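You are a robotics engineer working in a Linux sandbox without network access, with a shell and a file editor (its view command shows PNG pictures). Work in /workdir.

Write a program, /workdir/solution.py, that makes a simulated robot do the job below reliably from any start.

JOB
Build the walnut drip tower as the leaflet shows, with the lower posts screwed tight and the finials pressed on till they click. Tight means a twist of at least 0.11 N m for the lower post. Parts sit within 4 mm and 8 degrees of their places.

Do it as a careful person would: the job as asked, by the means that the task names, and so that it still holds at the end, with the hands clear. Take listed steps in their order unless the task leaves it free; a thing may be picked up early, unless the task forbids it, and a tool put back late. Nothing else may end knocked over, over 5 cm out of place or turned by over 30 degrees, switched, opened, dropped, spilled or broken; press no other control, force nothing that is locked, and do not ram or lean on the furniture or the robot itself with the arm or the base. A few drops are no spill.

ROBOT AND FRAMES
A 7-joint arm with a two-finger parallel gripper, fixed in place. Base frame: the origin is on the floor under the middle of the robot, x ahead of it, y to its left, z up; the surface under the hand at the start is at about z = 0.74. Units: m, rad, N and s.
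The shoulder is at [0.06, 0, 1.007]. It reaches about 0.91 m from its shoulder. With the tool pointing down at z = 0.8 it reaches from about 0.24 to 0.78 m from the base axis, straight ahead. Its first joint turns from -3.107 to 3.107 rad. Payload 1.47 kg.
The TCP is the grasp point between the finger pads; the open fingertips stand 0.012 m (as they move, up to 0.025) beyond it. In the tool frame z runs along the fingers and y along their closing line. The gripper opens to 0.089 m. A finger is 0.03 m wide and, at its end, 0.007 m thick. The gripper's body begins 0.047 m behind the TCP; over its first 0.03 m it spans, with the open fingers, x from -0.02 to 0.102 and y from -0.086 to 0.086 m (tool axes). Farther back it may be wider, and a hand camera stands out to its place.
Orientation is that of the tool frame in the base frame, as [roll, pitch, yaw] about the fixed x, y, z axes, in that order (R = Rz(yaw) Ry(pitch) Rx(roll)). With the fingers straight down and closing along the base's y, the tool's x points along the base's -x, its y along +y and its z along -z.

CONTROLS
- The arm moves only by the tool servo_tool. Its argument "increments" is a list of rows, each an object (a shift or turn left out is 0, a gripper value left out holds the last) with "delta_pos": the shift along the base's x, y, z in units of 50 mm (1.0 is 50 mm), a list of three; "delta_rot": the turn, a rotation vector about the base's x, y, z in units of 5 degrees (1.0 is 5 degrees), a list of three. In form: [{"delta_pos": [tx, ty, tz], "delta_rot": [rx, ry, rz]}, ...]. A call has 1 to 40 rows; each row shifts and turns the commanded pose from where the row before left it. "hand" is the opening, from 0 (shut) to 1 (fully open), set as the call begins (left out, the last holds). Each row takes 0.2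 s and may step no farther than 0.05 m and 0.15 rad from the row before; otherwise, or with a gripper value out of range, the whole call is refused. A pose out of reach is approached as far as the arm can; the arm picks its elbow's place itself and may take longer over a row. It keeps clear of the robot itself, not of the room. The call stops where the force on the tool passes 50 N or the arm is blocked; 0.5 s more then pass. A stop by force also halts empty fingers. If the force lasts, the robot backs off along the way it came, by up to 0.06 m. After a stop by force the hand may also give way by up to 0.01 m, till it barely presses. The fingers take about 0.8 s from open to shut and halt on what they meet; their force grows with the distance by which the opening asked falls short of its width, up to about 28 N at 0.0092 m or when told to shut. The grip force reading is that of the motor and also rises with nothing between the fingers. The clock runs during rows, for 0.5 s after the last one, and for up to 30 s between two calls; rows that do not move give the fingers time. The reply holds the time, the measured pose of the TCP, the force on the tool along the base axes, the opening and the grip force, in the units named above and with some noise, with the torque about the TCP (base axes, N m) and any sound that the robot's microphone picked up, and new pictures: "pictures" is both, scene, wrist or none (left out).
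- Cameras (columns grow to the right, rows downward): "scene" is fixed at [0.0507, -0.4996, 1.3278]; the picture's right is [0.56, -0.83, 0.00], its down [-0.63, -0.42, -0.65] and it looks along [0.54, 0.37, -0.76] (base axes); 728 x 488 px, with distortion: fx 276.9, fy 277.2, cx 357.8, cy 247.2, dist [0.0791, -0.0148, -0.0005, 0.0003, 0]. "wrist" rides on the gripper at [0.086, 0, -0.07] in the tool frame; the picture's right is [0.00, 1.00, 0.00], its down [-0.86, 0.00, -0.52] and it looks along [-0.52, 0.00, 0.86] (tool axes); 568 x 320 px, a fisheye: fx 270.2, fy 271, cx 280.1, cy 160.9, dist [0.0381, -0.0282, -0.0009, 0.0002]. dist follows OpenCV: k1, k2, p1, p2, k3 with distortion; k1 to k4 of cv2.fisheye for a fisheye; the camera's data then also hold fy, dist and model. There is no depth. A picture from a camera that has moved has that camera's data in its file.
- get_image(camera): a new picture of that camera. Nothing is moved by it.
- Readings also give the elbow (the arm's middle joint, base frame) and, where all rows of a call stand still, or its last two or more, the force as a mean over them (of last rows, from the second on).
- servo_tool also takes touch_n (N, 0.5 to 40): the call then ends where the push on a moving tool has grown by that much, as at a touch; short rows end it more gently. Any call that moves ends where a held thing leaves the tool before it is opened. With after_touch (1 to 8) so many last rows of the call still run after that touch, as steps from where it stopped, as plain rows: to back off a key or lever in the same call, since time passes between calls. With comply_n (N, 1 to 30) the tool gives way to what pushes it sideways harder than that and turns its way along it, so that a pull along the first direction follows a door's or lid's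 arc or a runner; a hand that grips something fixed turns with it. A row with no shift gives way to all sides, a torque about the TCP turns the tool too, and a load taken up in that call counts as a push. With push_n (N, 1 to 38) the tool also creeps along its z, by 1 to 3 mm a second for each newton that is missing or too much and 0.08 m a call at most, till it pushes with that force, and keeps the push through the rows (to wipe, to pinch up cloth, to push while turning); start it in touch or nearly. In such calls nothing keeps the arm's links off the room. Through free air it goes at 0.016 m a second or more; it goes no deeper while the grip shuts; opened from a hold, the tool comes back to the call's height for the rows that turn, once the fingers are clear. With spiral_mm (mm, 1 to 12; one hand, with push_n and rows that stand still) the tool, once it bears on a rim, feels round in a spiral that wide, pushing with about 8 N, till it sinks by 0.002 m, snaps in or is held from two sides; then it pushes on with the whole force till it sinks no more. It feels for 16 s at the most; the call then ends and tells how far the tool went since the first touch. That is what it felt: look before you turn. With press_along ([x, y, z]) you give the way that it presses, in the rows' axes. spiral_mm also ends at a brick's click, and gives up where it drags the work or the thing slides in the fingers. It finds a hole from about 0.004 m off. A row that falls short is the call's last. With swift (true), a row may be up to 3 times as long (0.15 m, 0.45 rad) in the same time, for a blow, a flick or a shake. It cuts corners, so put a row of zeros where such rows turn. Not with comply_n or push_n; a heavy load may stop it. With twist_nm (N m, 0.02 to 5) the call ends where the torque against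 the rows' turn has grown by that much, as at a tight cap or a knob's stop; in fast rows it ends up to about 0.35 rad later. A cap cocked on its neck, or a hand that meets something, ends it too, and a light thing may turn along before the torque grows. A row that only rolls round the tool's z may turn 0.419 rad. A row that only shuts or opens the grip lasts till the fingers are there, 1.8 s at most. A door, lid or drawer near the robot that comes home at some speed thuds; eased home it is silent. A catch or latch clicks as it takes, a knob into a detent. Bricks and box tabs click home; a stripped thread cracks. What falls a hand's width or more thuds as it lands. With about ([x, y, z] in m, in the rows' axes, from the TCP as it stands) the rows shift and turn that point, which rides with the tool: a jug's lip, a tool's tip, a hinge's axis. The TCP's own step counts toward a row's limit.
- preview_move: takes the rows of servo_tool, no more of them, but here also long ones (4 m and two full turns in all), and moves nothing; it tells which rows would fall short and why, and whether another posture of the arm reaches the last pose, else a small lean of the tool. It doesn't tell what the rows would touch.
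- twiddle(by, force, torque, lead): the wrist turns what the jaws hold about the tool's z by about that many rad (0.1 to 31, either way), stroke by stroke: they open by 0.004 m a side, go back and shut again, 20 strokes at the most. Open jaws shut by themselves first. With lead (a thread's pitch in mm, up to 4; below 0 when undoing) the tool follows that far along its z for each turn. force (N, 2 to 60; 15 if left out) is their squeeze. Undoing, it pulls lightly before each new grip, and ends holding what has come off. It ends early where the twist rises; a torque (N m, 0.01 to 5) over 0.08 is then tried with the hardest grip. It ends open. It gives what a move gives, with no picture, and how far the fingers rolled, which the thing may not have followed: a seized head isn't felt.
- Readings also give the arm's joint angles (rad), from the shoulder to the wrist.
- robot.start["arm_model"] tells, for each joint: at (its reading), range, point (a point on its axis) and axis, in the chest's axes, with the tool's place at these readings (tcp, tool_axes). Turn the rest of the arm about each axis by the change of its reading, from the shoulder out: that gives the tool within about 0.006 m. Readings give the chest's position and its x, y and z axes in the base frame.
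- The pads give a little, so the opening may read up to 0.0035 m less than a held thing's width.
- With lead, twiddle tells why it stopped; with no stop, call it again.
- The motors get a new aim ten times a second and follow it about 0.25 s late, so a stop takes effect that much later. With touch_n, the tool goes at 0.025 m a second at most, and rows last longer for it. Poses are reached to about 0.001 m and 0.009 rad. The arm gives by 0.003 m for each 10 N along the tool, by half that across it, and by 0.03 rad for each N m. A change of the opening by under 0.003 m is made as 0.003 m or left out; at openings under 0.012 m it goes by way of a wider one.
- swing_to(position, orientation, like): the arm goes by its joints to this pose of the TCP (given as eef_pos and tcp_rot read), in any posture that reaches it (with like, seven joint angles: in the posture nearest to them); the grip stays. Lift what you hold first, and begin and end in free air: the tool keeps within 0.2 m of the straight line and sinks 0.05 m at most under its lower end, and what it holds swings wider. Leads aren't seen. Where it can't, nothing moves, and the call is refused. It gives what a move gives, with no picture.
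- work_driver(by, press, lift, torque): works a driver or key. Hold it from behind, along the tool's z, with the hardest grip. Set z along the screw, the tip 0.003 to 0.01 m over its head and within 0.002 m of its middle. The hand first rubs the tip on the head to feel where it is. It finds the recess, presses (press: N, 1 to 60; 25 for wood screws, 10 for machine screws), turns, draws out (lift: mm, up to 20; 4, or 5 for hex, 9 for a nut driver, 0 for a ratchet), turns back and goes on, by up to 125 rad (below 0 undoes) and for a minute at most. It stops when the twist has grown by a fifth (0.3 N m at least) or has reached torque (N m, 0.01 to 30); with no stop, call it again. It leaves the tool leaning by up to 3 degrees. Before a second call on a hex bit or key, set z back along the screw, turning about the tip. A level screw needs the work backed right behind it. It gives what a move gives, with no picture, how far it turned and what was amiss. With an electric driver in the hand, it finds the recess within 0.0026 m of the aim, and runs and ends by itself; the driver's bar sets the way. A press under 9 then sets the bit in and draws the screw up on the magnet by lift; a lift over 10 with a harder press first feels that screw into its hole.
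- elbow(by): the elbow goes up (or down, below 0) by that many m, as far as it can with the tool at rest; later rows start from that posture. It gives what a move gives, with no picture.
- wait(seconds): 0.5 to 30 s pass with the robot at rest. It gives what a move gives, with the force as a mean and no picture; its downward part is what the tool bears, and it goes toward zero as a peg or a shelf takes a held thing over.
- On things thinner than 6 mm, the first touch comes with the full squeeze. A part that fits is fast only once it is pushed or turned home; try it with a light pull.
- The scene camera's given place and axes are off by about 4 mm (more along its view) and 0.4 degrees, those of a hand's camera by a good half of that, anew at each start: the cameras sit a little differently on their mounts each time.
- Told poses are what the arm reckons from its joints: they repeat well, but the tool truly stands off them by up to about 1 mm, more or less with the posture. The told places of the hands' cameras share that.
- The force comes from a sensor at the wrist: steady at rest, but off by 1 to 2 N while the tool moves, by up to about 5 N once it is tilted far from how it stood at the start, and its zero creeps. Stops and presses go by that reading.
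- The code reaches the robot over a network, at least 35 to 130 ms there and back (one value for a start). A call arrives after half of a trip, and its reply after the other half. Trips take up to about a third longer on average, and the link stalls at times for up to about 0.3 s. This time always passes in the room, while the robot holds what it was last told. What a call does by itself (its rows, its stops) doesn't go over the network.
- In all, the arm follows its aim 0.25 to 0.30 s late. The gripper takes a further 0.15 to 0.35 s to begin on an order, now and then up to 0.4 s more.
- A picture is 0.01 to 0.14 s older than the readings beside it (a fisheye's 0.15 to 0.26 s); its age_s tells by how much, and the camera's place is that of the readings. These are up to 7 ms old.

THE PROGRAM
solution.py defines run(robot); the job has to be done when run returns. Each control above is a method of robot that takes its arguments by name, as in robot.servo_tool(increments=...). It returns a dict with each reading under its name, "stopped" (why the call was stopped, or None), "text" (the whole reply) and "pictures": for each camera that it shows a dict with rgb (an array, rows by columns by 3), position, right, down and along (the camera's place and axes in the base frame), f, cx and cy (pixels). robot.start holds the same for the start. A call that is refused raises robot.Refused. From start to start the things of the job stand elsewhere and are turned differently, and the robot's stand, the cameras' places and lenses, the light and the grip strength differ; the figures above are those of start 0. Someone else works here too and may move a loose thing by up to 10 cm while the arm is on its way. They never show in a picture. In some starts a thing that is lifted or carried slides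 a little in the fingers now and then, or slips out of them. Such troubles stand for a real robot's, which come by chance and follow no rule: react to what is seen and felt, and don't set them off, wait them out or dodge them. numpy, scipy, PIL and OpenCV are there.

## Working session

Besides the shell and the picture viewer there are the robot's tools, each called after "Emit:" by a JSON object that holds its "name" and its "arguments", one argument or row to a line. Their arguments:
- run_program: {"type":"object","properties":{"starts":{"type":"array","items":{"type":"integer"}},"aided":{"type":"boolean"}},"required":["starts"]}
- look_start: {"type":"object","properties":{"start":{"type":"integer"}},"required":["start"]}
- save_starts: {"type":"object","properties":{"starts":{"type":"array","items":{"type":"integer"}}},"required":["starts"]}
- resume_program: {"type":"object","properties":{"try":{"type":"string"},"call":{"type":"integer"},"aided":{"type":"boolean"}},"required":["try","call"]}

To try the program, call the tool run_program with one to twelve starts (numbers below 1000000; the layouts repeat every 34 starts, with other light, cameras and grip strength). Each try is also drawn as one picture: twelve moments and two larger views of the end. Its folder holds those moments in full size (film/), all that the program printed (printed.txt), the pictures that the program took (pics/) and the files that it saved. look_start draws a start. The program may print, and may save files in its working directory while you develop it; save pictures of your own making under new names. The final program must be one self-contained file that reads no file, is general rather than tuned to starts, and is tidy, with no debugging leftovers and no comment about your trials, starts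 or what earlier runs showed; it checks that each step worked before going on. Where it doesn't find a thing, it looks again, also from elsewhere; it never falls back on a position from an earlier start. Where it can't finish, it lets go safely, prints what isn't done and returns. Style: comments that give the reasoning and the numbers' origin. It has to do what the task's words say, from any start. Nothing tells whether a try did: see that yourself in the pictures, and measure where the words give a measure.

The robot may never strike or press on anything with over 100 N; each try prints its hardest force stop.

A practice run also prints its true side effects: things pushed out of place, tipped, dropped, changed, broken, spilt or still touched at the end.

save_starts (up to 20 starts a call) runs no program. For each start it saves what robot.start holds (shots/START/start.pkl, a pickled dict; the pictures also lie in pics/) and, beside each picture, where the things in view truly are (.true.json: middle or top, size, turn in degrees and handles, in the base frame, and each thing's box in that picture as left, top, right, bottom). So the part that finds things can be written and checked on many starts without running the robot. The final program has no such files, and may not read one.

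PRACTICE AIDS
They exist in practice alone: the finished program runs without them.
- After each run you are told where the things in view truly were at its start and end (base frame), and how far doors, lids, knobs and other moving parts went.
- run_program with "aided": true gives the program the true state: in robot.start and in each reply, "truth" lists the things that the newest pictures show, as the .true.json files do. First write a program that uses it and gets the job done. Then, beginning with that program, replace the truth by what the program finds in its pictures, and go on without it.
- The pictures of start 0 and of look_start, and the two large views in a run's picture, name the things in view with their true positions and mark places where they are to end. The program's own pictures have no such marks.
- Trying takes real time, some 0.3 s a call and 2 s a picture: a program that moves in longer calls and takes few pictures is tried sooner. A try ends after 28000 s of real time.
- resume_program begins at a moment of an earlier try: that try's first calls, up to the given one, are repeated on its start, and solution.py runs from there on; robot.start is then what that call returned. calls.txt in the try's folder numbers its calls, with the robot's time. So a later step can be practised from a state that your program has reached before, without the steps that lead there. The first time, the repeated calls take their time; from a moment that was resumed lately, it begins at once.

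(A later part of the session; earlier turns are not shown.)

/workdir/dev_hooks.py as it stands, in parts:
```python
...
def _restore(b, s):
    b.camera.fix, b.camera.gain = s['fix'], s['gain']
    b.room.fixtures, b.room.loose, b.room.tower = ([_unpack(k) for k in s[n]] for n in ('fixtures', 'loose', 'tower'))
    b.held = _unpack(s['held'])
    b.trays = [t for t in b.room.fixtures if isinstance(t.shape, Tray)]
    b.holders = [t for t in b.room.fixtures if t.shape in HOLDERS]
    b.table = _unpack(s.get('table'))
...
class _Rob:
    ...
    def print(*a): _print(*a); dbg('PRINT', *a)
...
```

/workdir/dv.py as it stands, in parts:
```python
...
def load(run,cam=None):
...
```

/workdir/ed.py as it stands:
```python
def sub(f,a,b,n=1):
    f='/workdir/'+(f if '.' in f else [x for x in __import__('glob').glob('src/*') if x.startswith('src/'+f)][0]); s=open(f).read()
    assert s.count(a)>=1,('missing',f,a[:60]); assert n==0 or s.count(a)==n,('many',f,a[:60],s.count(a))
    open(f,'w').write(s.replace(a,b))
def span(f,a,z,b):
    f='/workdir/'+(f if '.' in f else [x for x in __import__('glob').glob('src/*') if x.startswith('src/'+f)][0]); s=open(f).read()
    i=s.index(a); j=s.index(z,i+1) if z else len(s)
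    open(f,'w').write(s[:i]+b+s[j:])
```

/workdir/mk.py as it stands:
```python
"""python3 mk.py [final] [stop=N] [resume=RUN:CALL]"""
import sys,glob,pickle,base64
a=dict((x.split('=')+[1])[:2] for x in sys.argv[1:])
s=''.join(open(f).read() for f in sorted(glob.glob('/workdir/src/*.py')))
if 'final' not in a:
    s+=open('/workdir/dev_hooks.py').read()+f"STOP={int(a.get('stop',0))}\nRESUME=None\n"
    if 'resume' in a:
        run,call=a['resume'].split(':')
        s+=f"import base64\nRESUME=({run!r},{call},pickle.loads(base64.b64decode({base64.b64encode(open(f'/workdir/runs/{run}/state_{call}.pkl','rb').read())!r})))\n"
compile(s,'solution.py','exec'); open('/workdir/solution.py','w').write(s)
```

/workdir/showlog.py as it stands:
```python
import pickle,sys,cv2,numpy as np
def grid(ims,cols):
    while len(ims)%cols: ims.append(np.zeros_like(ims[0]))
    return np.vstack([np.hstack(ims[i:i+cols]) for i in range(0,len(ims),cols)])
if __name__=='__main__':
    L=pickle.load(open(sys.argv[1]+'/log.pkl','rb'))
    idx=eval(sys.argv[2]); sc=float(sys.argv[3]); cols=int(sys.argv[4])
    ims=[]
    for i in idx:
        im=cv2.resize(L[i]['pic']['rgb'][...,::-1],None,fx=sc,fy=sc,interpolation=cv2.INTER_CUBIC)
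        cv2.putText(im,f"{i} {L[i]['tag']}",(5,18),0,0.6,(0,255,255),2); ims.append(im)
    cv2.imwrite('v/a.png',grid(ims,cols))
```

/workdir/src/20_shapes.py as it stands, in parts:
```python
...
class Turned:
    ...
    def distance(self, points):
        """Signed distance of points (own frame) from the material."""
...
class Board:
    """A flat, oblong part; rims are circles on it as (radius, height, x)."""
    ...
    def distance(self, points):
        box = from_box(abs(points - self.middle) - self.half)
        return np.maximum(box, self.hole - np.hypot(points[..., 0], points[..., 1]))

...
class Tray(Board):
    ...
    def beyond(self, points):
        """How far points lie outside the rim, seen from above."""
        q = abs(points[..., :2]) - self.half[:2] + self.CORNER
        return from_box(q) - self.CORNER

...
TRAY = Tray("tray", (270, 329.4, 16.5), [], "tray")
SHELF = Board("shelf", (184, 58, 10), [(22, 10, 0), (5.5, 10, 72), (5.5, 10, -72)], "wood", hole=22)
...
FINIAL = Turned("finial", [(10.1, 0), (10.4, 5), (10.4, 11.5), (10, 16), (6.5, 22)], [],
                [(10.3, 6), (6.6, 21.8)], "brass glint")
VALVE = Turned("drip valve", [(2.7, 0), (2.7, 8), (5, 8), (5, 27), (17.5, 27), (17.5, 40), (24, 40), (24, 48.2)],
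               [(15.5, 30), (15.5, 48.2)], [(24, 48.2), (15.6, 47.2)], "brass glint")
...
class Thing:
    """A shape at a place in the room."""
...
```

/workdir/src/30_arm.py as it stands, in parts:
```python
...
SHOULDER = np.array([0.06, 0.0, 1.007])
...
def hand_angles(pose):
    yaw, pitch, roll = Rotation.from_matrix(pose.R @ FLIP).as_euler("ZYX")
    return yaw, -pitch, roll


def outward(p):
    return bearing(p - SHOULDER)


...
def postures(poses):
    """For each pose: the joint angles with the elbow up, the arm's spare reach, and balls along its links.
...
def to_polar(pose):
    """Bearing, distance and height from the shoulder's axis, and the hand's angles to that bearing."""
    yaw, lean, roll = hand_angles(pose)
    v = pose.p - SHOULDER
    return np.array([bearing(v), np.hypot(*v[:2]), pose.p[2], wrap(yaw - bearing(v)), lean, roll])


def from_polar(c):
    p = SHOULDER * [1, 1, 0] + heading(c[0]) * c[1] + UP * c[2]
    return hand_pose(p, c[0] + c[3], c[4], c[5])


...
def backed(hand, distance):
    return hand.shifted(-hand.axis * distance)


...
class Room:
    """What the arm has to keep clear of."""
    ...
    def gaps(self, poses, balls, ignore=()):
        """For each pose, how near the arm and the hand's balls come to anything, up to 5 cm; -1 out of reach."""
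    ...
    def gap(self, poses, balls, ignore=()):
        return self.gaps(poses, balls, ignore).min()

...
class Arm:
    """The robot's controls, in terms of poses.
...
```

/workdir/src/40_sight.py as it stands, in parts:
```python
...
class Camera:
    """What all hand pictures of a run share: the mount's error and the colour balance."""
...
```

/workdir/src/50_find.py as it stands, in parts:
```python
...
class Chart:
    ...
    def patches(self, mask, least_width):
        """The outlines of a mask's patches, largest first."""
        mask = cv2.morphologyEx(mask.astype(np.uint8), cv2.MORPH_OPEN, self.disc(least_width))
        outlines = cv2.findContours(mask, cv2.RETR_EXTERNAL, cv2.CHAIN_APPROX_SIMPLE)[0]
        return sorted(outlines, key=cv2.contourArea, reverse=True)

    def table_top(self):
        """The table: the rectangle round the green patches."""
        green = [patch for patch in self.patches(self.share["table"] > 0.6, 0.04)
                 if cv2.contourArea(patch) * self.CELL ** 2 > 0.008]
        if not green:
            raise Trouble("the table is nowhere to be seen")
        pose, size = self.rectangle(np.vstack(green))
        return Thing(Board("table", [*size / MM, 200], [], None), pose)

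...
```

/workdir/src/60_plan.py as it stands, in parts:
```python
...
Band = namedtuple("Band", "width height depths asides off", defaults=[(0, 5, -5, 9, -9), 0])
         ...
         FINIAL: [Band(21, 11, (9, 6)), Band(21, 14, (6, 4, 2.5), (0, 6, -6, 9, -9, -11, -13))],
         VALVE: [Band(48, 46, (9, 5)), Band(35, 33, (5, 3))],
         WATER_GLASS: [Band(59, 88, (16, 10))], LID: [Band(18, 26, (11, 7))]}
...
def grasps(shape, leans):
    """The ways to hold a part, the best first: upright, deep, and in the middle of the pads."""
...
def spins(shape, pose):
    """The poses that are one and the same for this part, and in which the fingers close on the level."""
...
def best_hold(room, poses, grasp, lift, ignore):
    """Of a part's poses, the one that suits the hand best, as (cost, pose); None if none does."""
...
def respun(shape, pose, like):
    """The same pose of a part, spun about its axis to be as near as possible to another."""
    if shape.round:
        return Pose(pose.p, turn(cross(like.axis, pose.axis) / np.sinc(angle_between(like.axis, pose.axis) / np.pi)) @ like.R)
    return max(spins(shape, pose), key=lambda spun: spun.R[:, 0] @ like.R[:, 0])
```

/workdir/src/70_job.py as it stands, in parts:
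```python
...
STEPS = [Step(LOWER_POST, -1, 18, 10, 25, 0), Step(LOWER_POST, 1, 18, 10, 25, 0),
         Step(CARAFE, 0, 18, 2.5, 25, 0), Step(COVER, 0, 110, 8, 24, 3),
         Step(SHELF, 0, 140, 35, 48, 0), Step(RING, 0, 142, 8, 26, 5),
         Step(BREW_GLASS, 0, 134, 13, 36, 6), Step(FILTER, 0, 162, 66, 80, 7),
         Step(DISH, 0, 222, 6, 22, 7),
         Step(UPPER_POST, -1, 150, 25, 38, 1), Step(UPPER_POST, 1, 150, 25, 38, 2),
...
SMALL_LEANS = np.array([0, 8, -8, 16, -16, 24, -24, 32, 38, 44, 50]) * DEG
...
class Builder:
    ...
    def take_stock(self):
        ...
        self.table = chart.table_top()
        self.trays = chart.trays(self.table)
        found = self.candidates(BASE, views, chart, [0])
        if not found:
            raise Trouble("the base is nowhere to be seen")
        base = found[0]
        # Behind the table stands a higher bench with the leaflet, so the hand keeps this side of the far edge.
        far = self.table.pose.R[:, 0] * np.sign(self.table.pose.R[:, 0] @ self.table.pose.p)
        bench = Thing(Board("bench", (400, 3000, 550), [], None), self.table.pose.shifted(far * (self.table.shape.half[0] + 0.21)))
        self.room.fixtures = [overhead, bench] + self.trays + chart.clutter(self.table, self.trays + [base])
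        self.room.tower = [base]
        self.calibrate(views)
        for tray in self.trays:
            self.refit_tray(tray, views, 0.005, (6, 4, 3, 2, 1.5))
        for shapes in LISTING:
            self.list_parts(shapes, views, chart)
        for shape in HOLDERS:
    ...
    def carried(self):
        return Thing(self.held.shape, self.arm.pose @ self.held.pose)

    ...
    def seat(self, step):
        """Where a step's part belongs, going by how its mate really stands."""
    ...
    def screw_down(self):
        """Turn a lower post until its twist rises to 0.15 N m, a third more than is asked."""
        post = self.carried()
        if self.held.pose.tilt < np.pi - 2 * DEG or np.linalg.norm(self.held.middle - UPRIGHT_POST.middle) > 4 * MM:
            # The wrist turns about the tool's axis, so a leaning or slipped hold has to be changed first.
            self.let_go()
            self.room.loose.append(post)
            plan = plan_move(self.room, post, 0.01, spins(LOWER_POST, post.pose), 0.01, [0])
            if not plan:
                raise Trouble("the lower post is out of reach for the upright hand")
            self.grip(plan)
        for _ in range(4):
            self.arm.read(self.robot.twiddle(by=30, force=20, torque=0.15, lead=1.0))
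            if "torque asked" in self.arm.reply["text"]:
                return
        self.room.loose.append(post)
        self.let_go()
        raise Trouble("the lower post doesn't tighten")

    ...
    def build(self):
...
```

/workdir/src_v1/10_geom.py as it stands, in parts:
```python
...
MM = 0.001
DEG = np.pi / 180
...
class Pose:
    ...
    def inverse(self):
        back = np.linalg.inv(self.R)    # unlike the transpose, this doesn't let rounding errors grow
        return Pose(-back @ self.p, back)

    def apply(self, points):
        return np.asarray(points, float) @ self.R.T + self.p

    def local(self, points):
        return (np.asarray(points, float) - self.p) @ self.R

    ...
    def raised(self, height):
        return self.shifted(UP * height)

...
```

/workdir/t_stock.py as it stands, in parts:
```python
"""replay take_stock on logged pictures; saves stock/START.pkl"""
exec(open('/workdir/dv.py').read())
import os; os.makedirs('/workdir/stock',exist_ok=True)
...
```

```bash
cd /workdir; cat > /tmp/e.py <<'E'
from ed import *
sub('50','''        return Thing(Board("table", [*size / MM, 200], [], None), pose)''','''        return Thing(Board("table", [*size / MM, 400], [], None), pose.raised(-0.1))''')
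sub('50','''"""The table: the rectangle round the green patches."""''','''"""The space over the table, which is the rectangle round the green patches."""''')
sub('70','(400, 3000, 550)','(400, 3000, 650)')
E
python3 /tmp/e.py
cat > t_dry.py <<'E'
"""dry run of all plans on stock/N.pkl with an ideal robot"""
exec(open('/workdir/dv.py').read())
import traceback
class FA:
    def __init__(s,b): s.b=b; s.pose=s.aim=from_polar([0,0.36,1.12,0,.2,0]); s.width=0; s.heard='snap'; s.stopped=None; s.reply={'text':'torque asked'}; s.rows=0
    def follow(s,poses,rest=0,width=None,**k):
        poses=list(poses); s.rows+=len(poses)+rest
        if poses:
            sp=postures(poses).spare
            if sp.min()<0.001: print('      OUT OF REACH',sys._getframe(1).f_code.co_name,sys._getframe(2).f_code.co_name,sp.min())
            s.pose=s.aim=poses[-1]
        if width is not None: s.width=width
        s.heard='snap'
        return True
    straight=Arm.straight; shift=Arm.shift
    def grip(s,w,**k): s.width=w if w>0 or not s.b.plan else s.b.plan.grasp.width
    def lift_elbow(s): pass
    def read(s,*a): pass
class Dummy:
    def __getattr__(s,k): return lambda *a,**k: None
fit=lambda things,*a,**k:(things,1.0)
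class FB(Builder):
    def __init__(s): s.room,s.camera,s.held,s.trays,s.holders=Room(),Camera(),None,[],[]; s.arm=FA(s); s.robot=Dummy(); s.plan=None; s.laid=None
    def view(s): return None
    def take_stock(s): pass
    def remeasure(s,t,v): t=Thing(t.shape,t.pose); t.rating=1; return t
    def grounded(s,t,v): return t
    def check_hold(s,v): return False
    def grip(s,plan):
        s.plan=plan; h=plan.pick@plan.grasp.hand
        if VERB or plan.cost>1.3: print(f'   {len(s.room.tower)} {plan.thing.shape.name} pick',(np.array(hand_angles(h))/DEG).round(),'cost',round(plan.grasp.cost,2),round(plan.cost,2),'r',to_polar(h)[1].round(3),'spare',(postures([h]).spare*1000).round(),'gap',round(s.room.gap([h],plan.grasp.balls,[plan.thing])*1000,1),'pinch',(h.local(plan.thing.middle)*1000).round(1))
        Builder.grip(s,plan)
    def insert(s,seat,*a):
        s.arm.straight(respun(s.held.shape, seat, s.carried().pose) @ s.held.pose.inverse()); return True
    def set_down(s,places):
        print('      set down')
        try: Builder.set_down(s,places)
        except Lost as l: s.laid=l.thing; raise
    def hunt(s,shape,near):
        if s.laid: s.room.loose.append(s.laid); s.laid=None
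    def put_in_holder(s,t):
        r=Builder.put_in_holder(s,t); print('      holder',t.shape.name,r); return r
VERB='-v' in sys.argv
for n in sys.argv[1:]:
    if n=='-v': continue
    b=FB(); _restore(b,pickle.load(open(f'/workdir/stock/{n}.pkl','rb'))); t0=time.time(); print('== start',n,'base r',np.hypot(*(b.room.tower[0].pose.p-SHOULDER)[:2]).round(3),flush=True)
    try: b.build(); print('   done',round(time.time()-t0),'s rows',b.arm.rows,flush=True)
    except Exception as e: print('   FAILED',traceback.format_exc()[-300:],flush=True)
E
(python3 t_dry.py 0 1 3 15 16 > /tmp/o1 2>&1 &) ; timeout 550 python3 t_dry.py 18 24 26 28 32 > /tmp/o2 2>&1; cat /tmp/o1 /tmp/o2
```

```text
== start 0 base r 0.413
   8 stone filter pick [23.  0. -0.] cost 0.3 1.75 r 0.297 spare [421.] gap 46.7 pinch [ 0.   0.  41.7]
   13 finial pick [-90.   8.   0.] cost 0.88 1.53 r 0.721 spare [33.] gap 0.9 pinch [-9. -0. 16.]
   14 finial pick [-45.  32.  -0.] cost 2.28 2.52 r 0.818 spare [23.] gap 1.1 pinch [-1.6 -0.  21.5]
   16 drip valve pick [25. 52.  0.] cost 1.26 2.13 r 0.661 spare [16.] gap 1.4 pinch [-5.2 -0.  39.5]
      holder drip valve True
      set down
Step 16: the drip valve was laid down to be taken anew.
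      holder drip valve True
      set down
Step 16: the drip valve was laid down to be taken anew.
      holder drip valve True
      set down
Step 16: the drip valve was laid down to be taken anew.
      holder drip valve True
      set down
Step 16: the drip valve was laid down to be taken anew.
      holder drip valve True
      set down
Step 16: the drip valve was laid down to be taken anew.
   FAILED module>
    try: b.build(); print('   done',round(time.time()-t0),'s rows',b.arm.rows,flush=True)
         ~~~~~~~^^
  File "/workdir/src/70_job.py", line 559, in build
    raise Trouble(f"the {STEPS[done - 1].shape.name} could not be set in place")
Trouble: the drip valve could not be set in place

== start 1 base r 0.497
== start 18 base r 0.511
      holder brew glass True
   8 stone filter pick [60.  0.  0.] cost 0.3 1.75 r 0.457 spare [265.] gap 47.0 pinch [-0.  -0.  41.7]
Step 12: the shelf can't be reached.
Step 12: the shelf can't be reached.
Step 12: the shelf can't be reached.
Step 12: the shelf can't be reached.
Step 12: the shelf can't be reached.
Step 12: the shelf can't be reached.
Step 12: the shelf can't be reached.
Step 12: the shelf can't be reached.
Step 12: the shelf can't be reached.
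Step 12: the shelf can't be reached.
Step 12: the shelf can't be reached.
Step 12: the shelf can't be reached.
Step 12: the shelf can't be reached.
Step 12: the shelf can't be reached.
Step 12: the shelf can't be reached.
   FAILED  in <module>
    try: b.build(); print('   done',round(time.time()-t0),'s rows',b.arm.rows,flush=True)
         ~~~~~~~^^
  File "/workdir/src/70_job.py", line 559, in build
    raise Trouble(f"the {STEPS[done - 1].shape.name} could not be set in place")
Trouble: the shelf could not be set in place

== start 24 base r 0.43
   8 stone filter pick [23.  0. -0.] cost 0.3 1.75 r 0.412 spare [309.] gap 25.4 pinch [ 0.   0.  41.7]
   13 finial pick [-30.  17.   0.] cost 0.94 1.34 r 0.756 spare [37.] gap 2.0 pinch [-0. -0. 19.]
   14 finial pick [-68.  32.   0.] cost 2.58 3.09 r 0.817 spare [13.] gap 2.9 pinch [-1.6  0.  23.5]
      set down
Step 16: the drip valve was laid down to be taken anew.
      holder drip valve True
      set down
Step 16: the drip valve was laid down to be taken anew.
      holder drip valve True
      set down
Step 16: the drip valve was laid down to be taken anew.
      holder drip valve True
      set down
Step 16: the drip valve was laid down to be taken anew.
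      holder drip valve True
      set down
Step 16: the drip valve was laid down to be taken anew.
      holder drip valve True
   FAILED module>
    try: b.build(); print('   done',round(time.time()-t0),'s rows',b.arm.rows,flush=True)
         ~~~~~~~^^
  File "/workdir/src/70_job.py", line 559, in build
    raise Trouble(f"the {STEPS[done - 1].shape.name} could not be set in place")
Trouble: the drip valve could not be set in place

== start 26 base r 0.568
```

```bash
cd /workdir; cat /tmp/o1 | tail -n +28; pkill -f t_dry; cat > /tmp/t.py <<'E'
exec(open('/workdir/t_dry.py').read().split("VERB=")[0])
def upto(n,k):
    b=FB(); _restore(b,pickle.load(open(f'/workdir/stock/{n}.pkl','rb')))
    for step in STEPS[:k-1]:
        b.room.tower.append(Thing(step.shape,b.seat(step)))
        if step.shape is not SHELF:
            c=[t for t in b.room.loose if t.shape is step.shape]; b.room.loose.remove(min(c,key=lambda t:np.linalg.norm(t.middle-SHOULDER)))
    return b
b=upto(24,16); step=STEPS[15]; th=[t for t in b.room.loose if t.shape is VALVE][0]
places=spins(VALVE,b.seat(step))
for g in list(grasps(VALVE,[0]))[:40]:
    hands=[p@g.hand for p in places]; picks=[p@g.hand for p in spins(VALVE,th.pose)]
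    print(round(g.cost,2),g.width,g.opening,g.hand.p*1000,'place gap',b.room.gaps(hands,g.balls,[th]).max()*1000,'pick',b.room.gaps(picks,g.balls,[th]).max()*1000)
b=upto(18,12)
for t in b.room.loose:
    if t.shape is SHELF: print(t.pose.p*1000,t.pose.yaw/DEG,outward(t.pose.p)/DEG,np.hypot(*(t.pose.p-SHOULDER)[:2]))
for t in b.room.fixtures: print(t.shape.name,t.pose.p*1000,round(t.pose.yaw/DEG))
E
python3 /tmp/t.py
```

```text
== start 1 base r 0.497
   8 stone filter pick [90.  1.  0.] cost 0.3 1.75 r 0.481 spare [242.] gap 10.7 pinch [ 0.  -0.  41.7]
   13 finial pick [15. 17. -0.] cost 0.94 1.65 r 0.778 spare [14.] gap 1.6 pinch [ 0.  0. 19.]
Step 14: the finial can't be reached.
Step 14: the finial can't be reached.
Step 14: the finial can't be reached.
Step 14: the finial can't be reached.
Step 14: the finial can't be reached.
Step 14: the finial can't be reached.
Step 14: the finial can't be reached.
Step 14: the finial can't be reached.
Step 14: the finial can't be reached.
Step 14: the finial can't be reached.
Step 14: the finial can't be reached.
Step 14: the finial can't be reached.
Step 14: the finial can't be reached.
Step 14: the finial can't be reached.
Step 14: the finial can't be reached.
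   FAILED in <module>
    try: b.build(); print('   done',round(time.time()-t0),'s rows',b.arm.rows,flush=True)
         ~~~~~~~^^
  File "/workdir/src/70_job.py", line 559, in build
    raise Trouble(f"the {STEPS[done - 1].shape.name} could not be set in place")
Trouble: the finial could not be set in place

== start 3 base r 0.518
0.0 0.048 0.06 [ 0.    0.   59.92] place gap -2.75 pick 28.687150843000886
0.17 0.048 0.06 [-5.    0.   59.92] place gap -2.75 pick 28.699385592461237
0.17 0.048 0.06 [ 5.    0.   59.92] place gap -2.75 pick 28.699385592461237
0.3 0.048 0.054 [ 0.    0.   59.92] place gap -2.75 pick 28.687150843000886
0.3 0.048 0.06 [ 0.    0.   63.92] place gap 0.75 pick 32.48246688943649
0.47 0.048 0.054 [-5.    0.   59.92] place gap -2.75 pick 28.699385592461237
0.47 0.048 0.054 [ 5.    0.   59.92] place gap -2.75 pick 28.699385592461237
0.47 0.048 0.06 [-5.    0.   63.92] place gap 0.75 pick 32.49552949562883
0.47 0.048 0.06 [ 5.    0.   63.92] place gap 0.75 pick 32.49552949562883
0.56 0.048 0.06 [-9.    0.   59.92] place gap -2.75 pick 28.709183715256657
0.56 0.048 0.06 [ 9.    0.   59.92] place gap -2.75 pick 28.709183715256657
0.6 0.048 0.054 [ 0.    0.   63.92] place gap 0.75 pick 32.48246688943649
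0.77 0.048 0.054 [-5.    0.   63.92] place gap 0.75 pick 32.49552949562883
0.77 0.048 0.054 [ 5.    0.   63.92] place gap 0.75 pick 32.49552949562883
0.86 0.048 0.054 [-9.    0.   59.92] place gap -2.75 pick 28.709183715256657
0.86 0.048 0.054 [ 9.    0.   59.92] place gap -2.75 pick 28.709183715256657
0.86 0.048 0.06 [-9.    0.   63.92] place gap 0.75 pick 32.50598823414969
0.86 0.048 0.06 [ 9.    0.   63.92] place gap 0.75 pick 32.50598823414969
1.16 0.048 0.054 [-9.    0.   63.92] place gap 0.75 pick 32.50598823414969
1.16 0.048 0.054 [ 9.    0.   63.92] place gap 0.75 pick 32.50598823414969
[732.88  62.37 753.76] 135.16107232728584 5.295550557028289 0.6757682686155373
[791.09 120.69 753.52] 135.21434045639225 9.373949079905543 0.7409871754928835
scene camera [ 399.9 -499.  1438. ] 0
bench [883.99 587.99 740.  ] 45
tray [313.  426.7 740. ] -45
tray [724.29  19.03 740.  ] -45
bin [253.25 732.75 740.  ] -45
bin [956. -84. 740.] 0
holder [388.6  418.04 747.97] 0
holder [736.76 -76.27 746.06] 0
holder [207.6  361.64 747.74] 0
ribs [732.86  62.35 746.  ] 135
ribs [791.07 120.66 746.  ] 135
collar [328.3  598.59 746.  ] 0
collar [366.62 559.86 746.  ] 0
collar [476.17 450.16 746.  ] 0
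collar [437.93 488.63 746.  ] 0
```

```bash
cd /workdir; cat > /tmp/e.py <<'E'
from ed import *
sub('60','Band(48, 46, (9, 5))','Band(48, 46, (9, 4))')
E
python3 /tmp/e.py; cat > t_up.py <<'E'
exec(open('/workdir/t_dry.py').read().split("VERB=")[0])
VERB=True
def upto(n,k):
    b=FB(); _restore(b,pickle.load(open(f'/workdir/stock/{n}.pkl','rb')))
    for step in STEPS[:k-1]:
        b.room.tower.append(Thing(step.shape,b.seat(step)))
        c=[t for t in b.room.loose if t.shape is step.shape]; b.room.loose.remove(min(c,key=lambda t:np.linalg.norm(t.middle-SHOULDER)))
    return b
E
cat > /tmp/t.py <<'E'
exec(open('/workdir/t_up.py').read())
b=upto(18,12); step=STEPS[11]; th=[t for t in b.room.loose if t.shape is SHELF][0]
places=spins(SHELF,b.seat(step)); print(b.room.tower[0].pose.yaw/DEG,b.room.tower[0].pose.p)
seen=set()
for g in grasps(SHELF,SMALL_LEANS):
    key=(round(hand_angles(g.hand)[1]/DEG),round(g.hand.apply([0,0,.02])[0]/.03))
    if key in seen: continue
    seen.add(key)
    hands=[p@g.hand for p in places]; picks=[p@g.hand for p in spins(SHELF,th.pose)]
    print(key,round(g.cost,2),g.hand.p*1000,'place gap',b.room.gaps(hands,g.balls,[th])*1000,'pick',b.room.gaps(picks,g.balls,[th])*1000,postures(picks).spare*1000,postures([p.raised(.035) for p in picks]).spare*1000)
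b=upto(1,14); th=[t for t in b.room.loose if t.shape is FINIAL][0]
print(th.pose.p*1000,np.hypot(*(th.pose.p-SHOULDER)[:2]),outward(th.pose.p)/DEG)
for t in b.trays: print(t.pose.local(th.pose.p)*1000,t.pose.yaw/DEG,TRAY.beyond(t.pose.local(th.pose.p))*1000)
print(b.room.fixtures[1].distance(th.pose.p), b.table.pose.yaw/DEG)
seen={}
for g in grasps(FINIAL,SMALL_LEANS):
    key=round(hand_angles(g.hand)[1]/DEG)
    picks=[p@g.hand for p in spins(FINIAL,th.pose)]
    sp=postures(picks).spare
    if sp.max()>.003:
        gp=b.room.gaps(picks,g.balls,[th])[sp>.003]
        seen[key]=max(seen.get(key,(-9,)),(round(gp.max()*1000,1),round(sp.max()*1000),round(postures([p.raised(.035) for p in picks]).spare.max()*1000),round(postures([backed(p,g.back) for p in picks]).spare.max()*1000), best_hold(b.room,spins(FINIAL,th.pose),g,.035,[th]) is not None))
print(seen)
E
python3 /tmp/t.py
```

```text
133.08970723328693 [0.52 0.22 0.74]
(0, 0) 0.0 [ 0.    0.   19.23] place gap [37.8 37.8] pick [-1000. -1000.] [-14.76 -14.76] [-16.33 -16.33]
(8, 0) 0.32 [-1.56  0.   19.13] place gap [35.91 35.91] pick [-1000.     -10.95] [-36.78   5.51] [-38.5    4.35]
(-8, 0) 0.32 [ 1.56  0.   19.13] place gap [35.91 35.91] pick [  -10.95 -1000.  ] [  5.51 -36.78] [  4.35 -38.5 ]
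(0, -1) 0.5 [-30.     0.    19.23] place gap [29.72 29.72] pick [-1000.     -10.28] [-32.76   2.43] [-34.29   0.82]
(16, 0) 0.64 [-3.1  0.  18.8] place gap [34.11 34.11] pick [-1000.     -22.67] [-60.    23.24] [-61.63  22.77]
(-16, 0) 0.64 [ 3.1  0.  18.8] place gap [31.31 31.31] pick [  -22.67 -1000.  ] [ 23.24 -60.  ] [ 22.77 -61.63]
(8, -1) 0.82 [-31.56   0.    19.13] place gap [28.89 28.89] pick [-1000.    -24.9] [-55.68  21.65] [-57.37  20.44]
(-8, -1) 0.82 [-28.44   0.    19.13] place gap [28.89 28.89] pick [-1000. -1000.] [-11.51 -18.61] [-12.63 -20.36]
(24, 0) 0.96 [-4.57  0.   18.26] place gap [32.59 32.59] pick [-1000.     -35.32] [-83.94  37.52] [-85.24  38.05]
(-24, 0) 0.96 [ 4.57  0.   18.26] place gap [23.89 23.89] pick [  -35.32 -1000.  ] [ 37.52 -83.94] [ 38.05 -85.24]
(16, -1) 1.14 [-33.1   0.   18.8] place gap [28.27 28.27] pick [-1000.     -40.03] [-79.76  38.16] [-81.36  37.67]
(-16, -1) 1.14 [-26.9   0.   18.8] place gap [21.61 21.61] pick [   -9.61 -1000.  ] [  7.39 -40.91] [  6.95 -42.56]
(32, 0) 1.28 [-5.95  0.   17.53] place gap [21.39 21.39] pick [-1000.     -51.25] [-108.12   47.77] [-108.87   49.53]
(24, -1) 1.46 [-34.57   0.    18.26] place gap [25.99 25.99] pick [-1000.     -58.25] [-104.49   51.09] [-105.78   51.64]
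(-24, -1) 1.46 [-25.43   0.    18.26] place gap [6.54 6.54] pick [  -19.15 -1000.  ] [ 22.95 -64.01] [ 23.46 -65.3 ]
(38, 0) 1.52 [-6.92  0.   16.85] place gap [13.35 13.35] pick [-1000.     -62.25] [-126.12   52.92] [-126.34   55.64]
(44, 0) 1.76 [-7.8   0.   16.08] place gap [6.13 6.13] pick [-1000.     -74.25] [-143.81   56.3 ] [-143.39   59.91]
(32, -1) 1.78 [-35.95   0.    17.53] place gap [23.92 23.92] pick [-1000.     -73.25] [-129.38   60.03] [-130.14   61.83]
(50, 0) 2.0 [-8.61  0.   15.22] place gap [0.46 0.46] pick [-1000.     -72.25] [-161.02   58.3 ] [-159.86   62.72]
(38, -1) 2.02 [-36.92   0.    16.85] place gap [22.71 22.71] pick [-1000.     -72.75] [-147.86   64.34] [-148.1   67.1]
(44, -1) 2.26 [-37.8    0.    16.08] place gap [18.67 18.67] pick [-1000.     -60.75] [-165.97   67.04] [-165.59   70.68]
(50, -1) 2.5 [-38.61   0.    15.22] place gap [13.83 13.83] pick [-1000.     -58.55] [-183.53   68.46] [-182.45   72.92]
[916.98 140.14 739.85] 0.8683643088803764 9.287091696240457
[150.04 220.39  -0.15] -44.91411634682711 60.88940591584882
[729.23 223.83  -0.15] -45.176259421681415 598.384790035274
0.10050778340450034 45.2264633178711
{44: (-9,), 38: (-9,), 50: (-9,)}
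```

```bash
cd /workdir; python3 mk.py stop=-1
```

```text
(no output)
```

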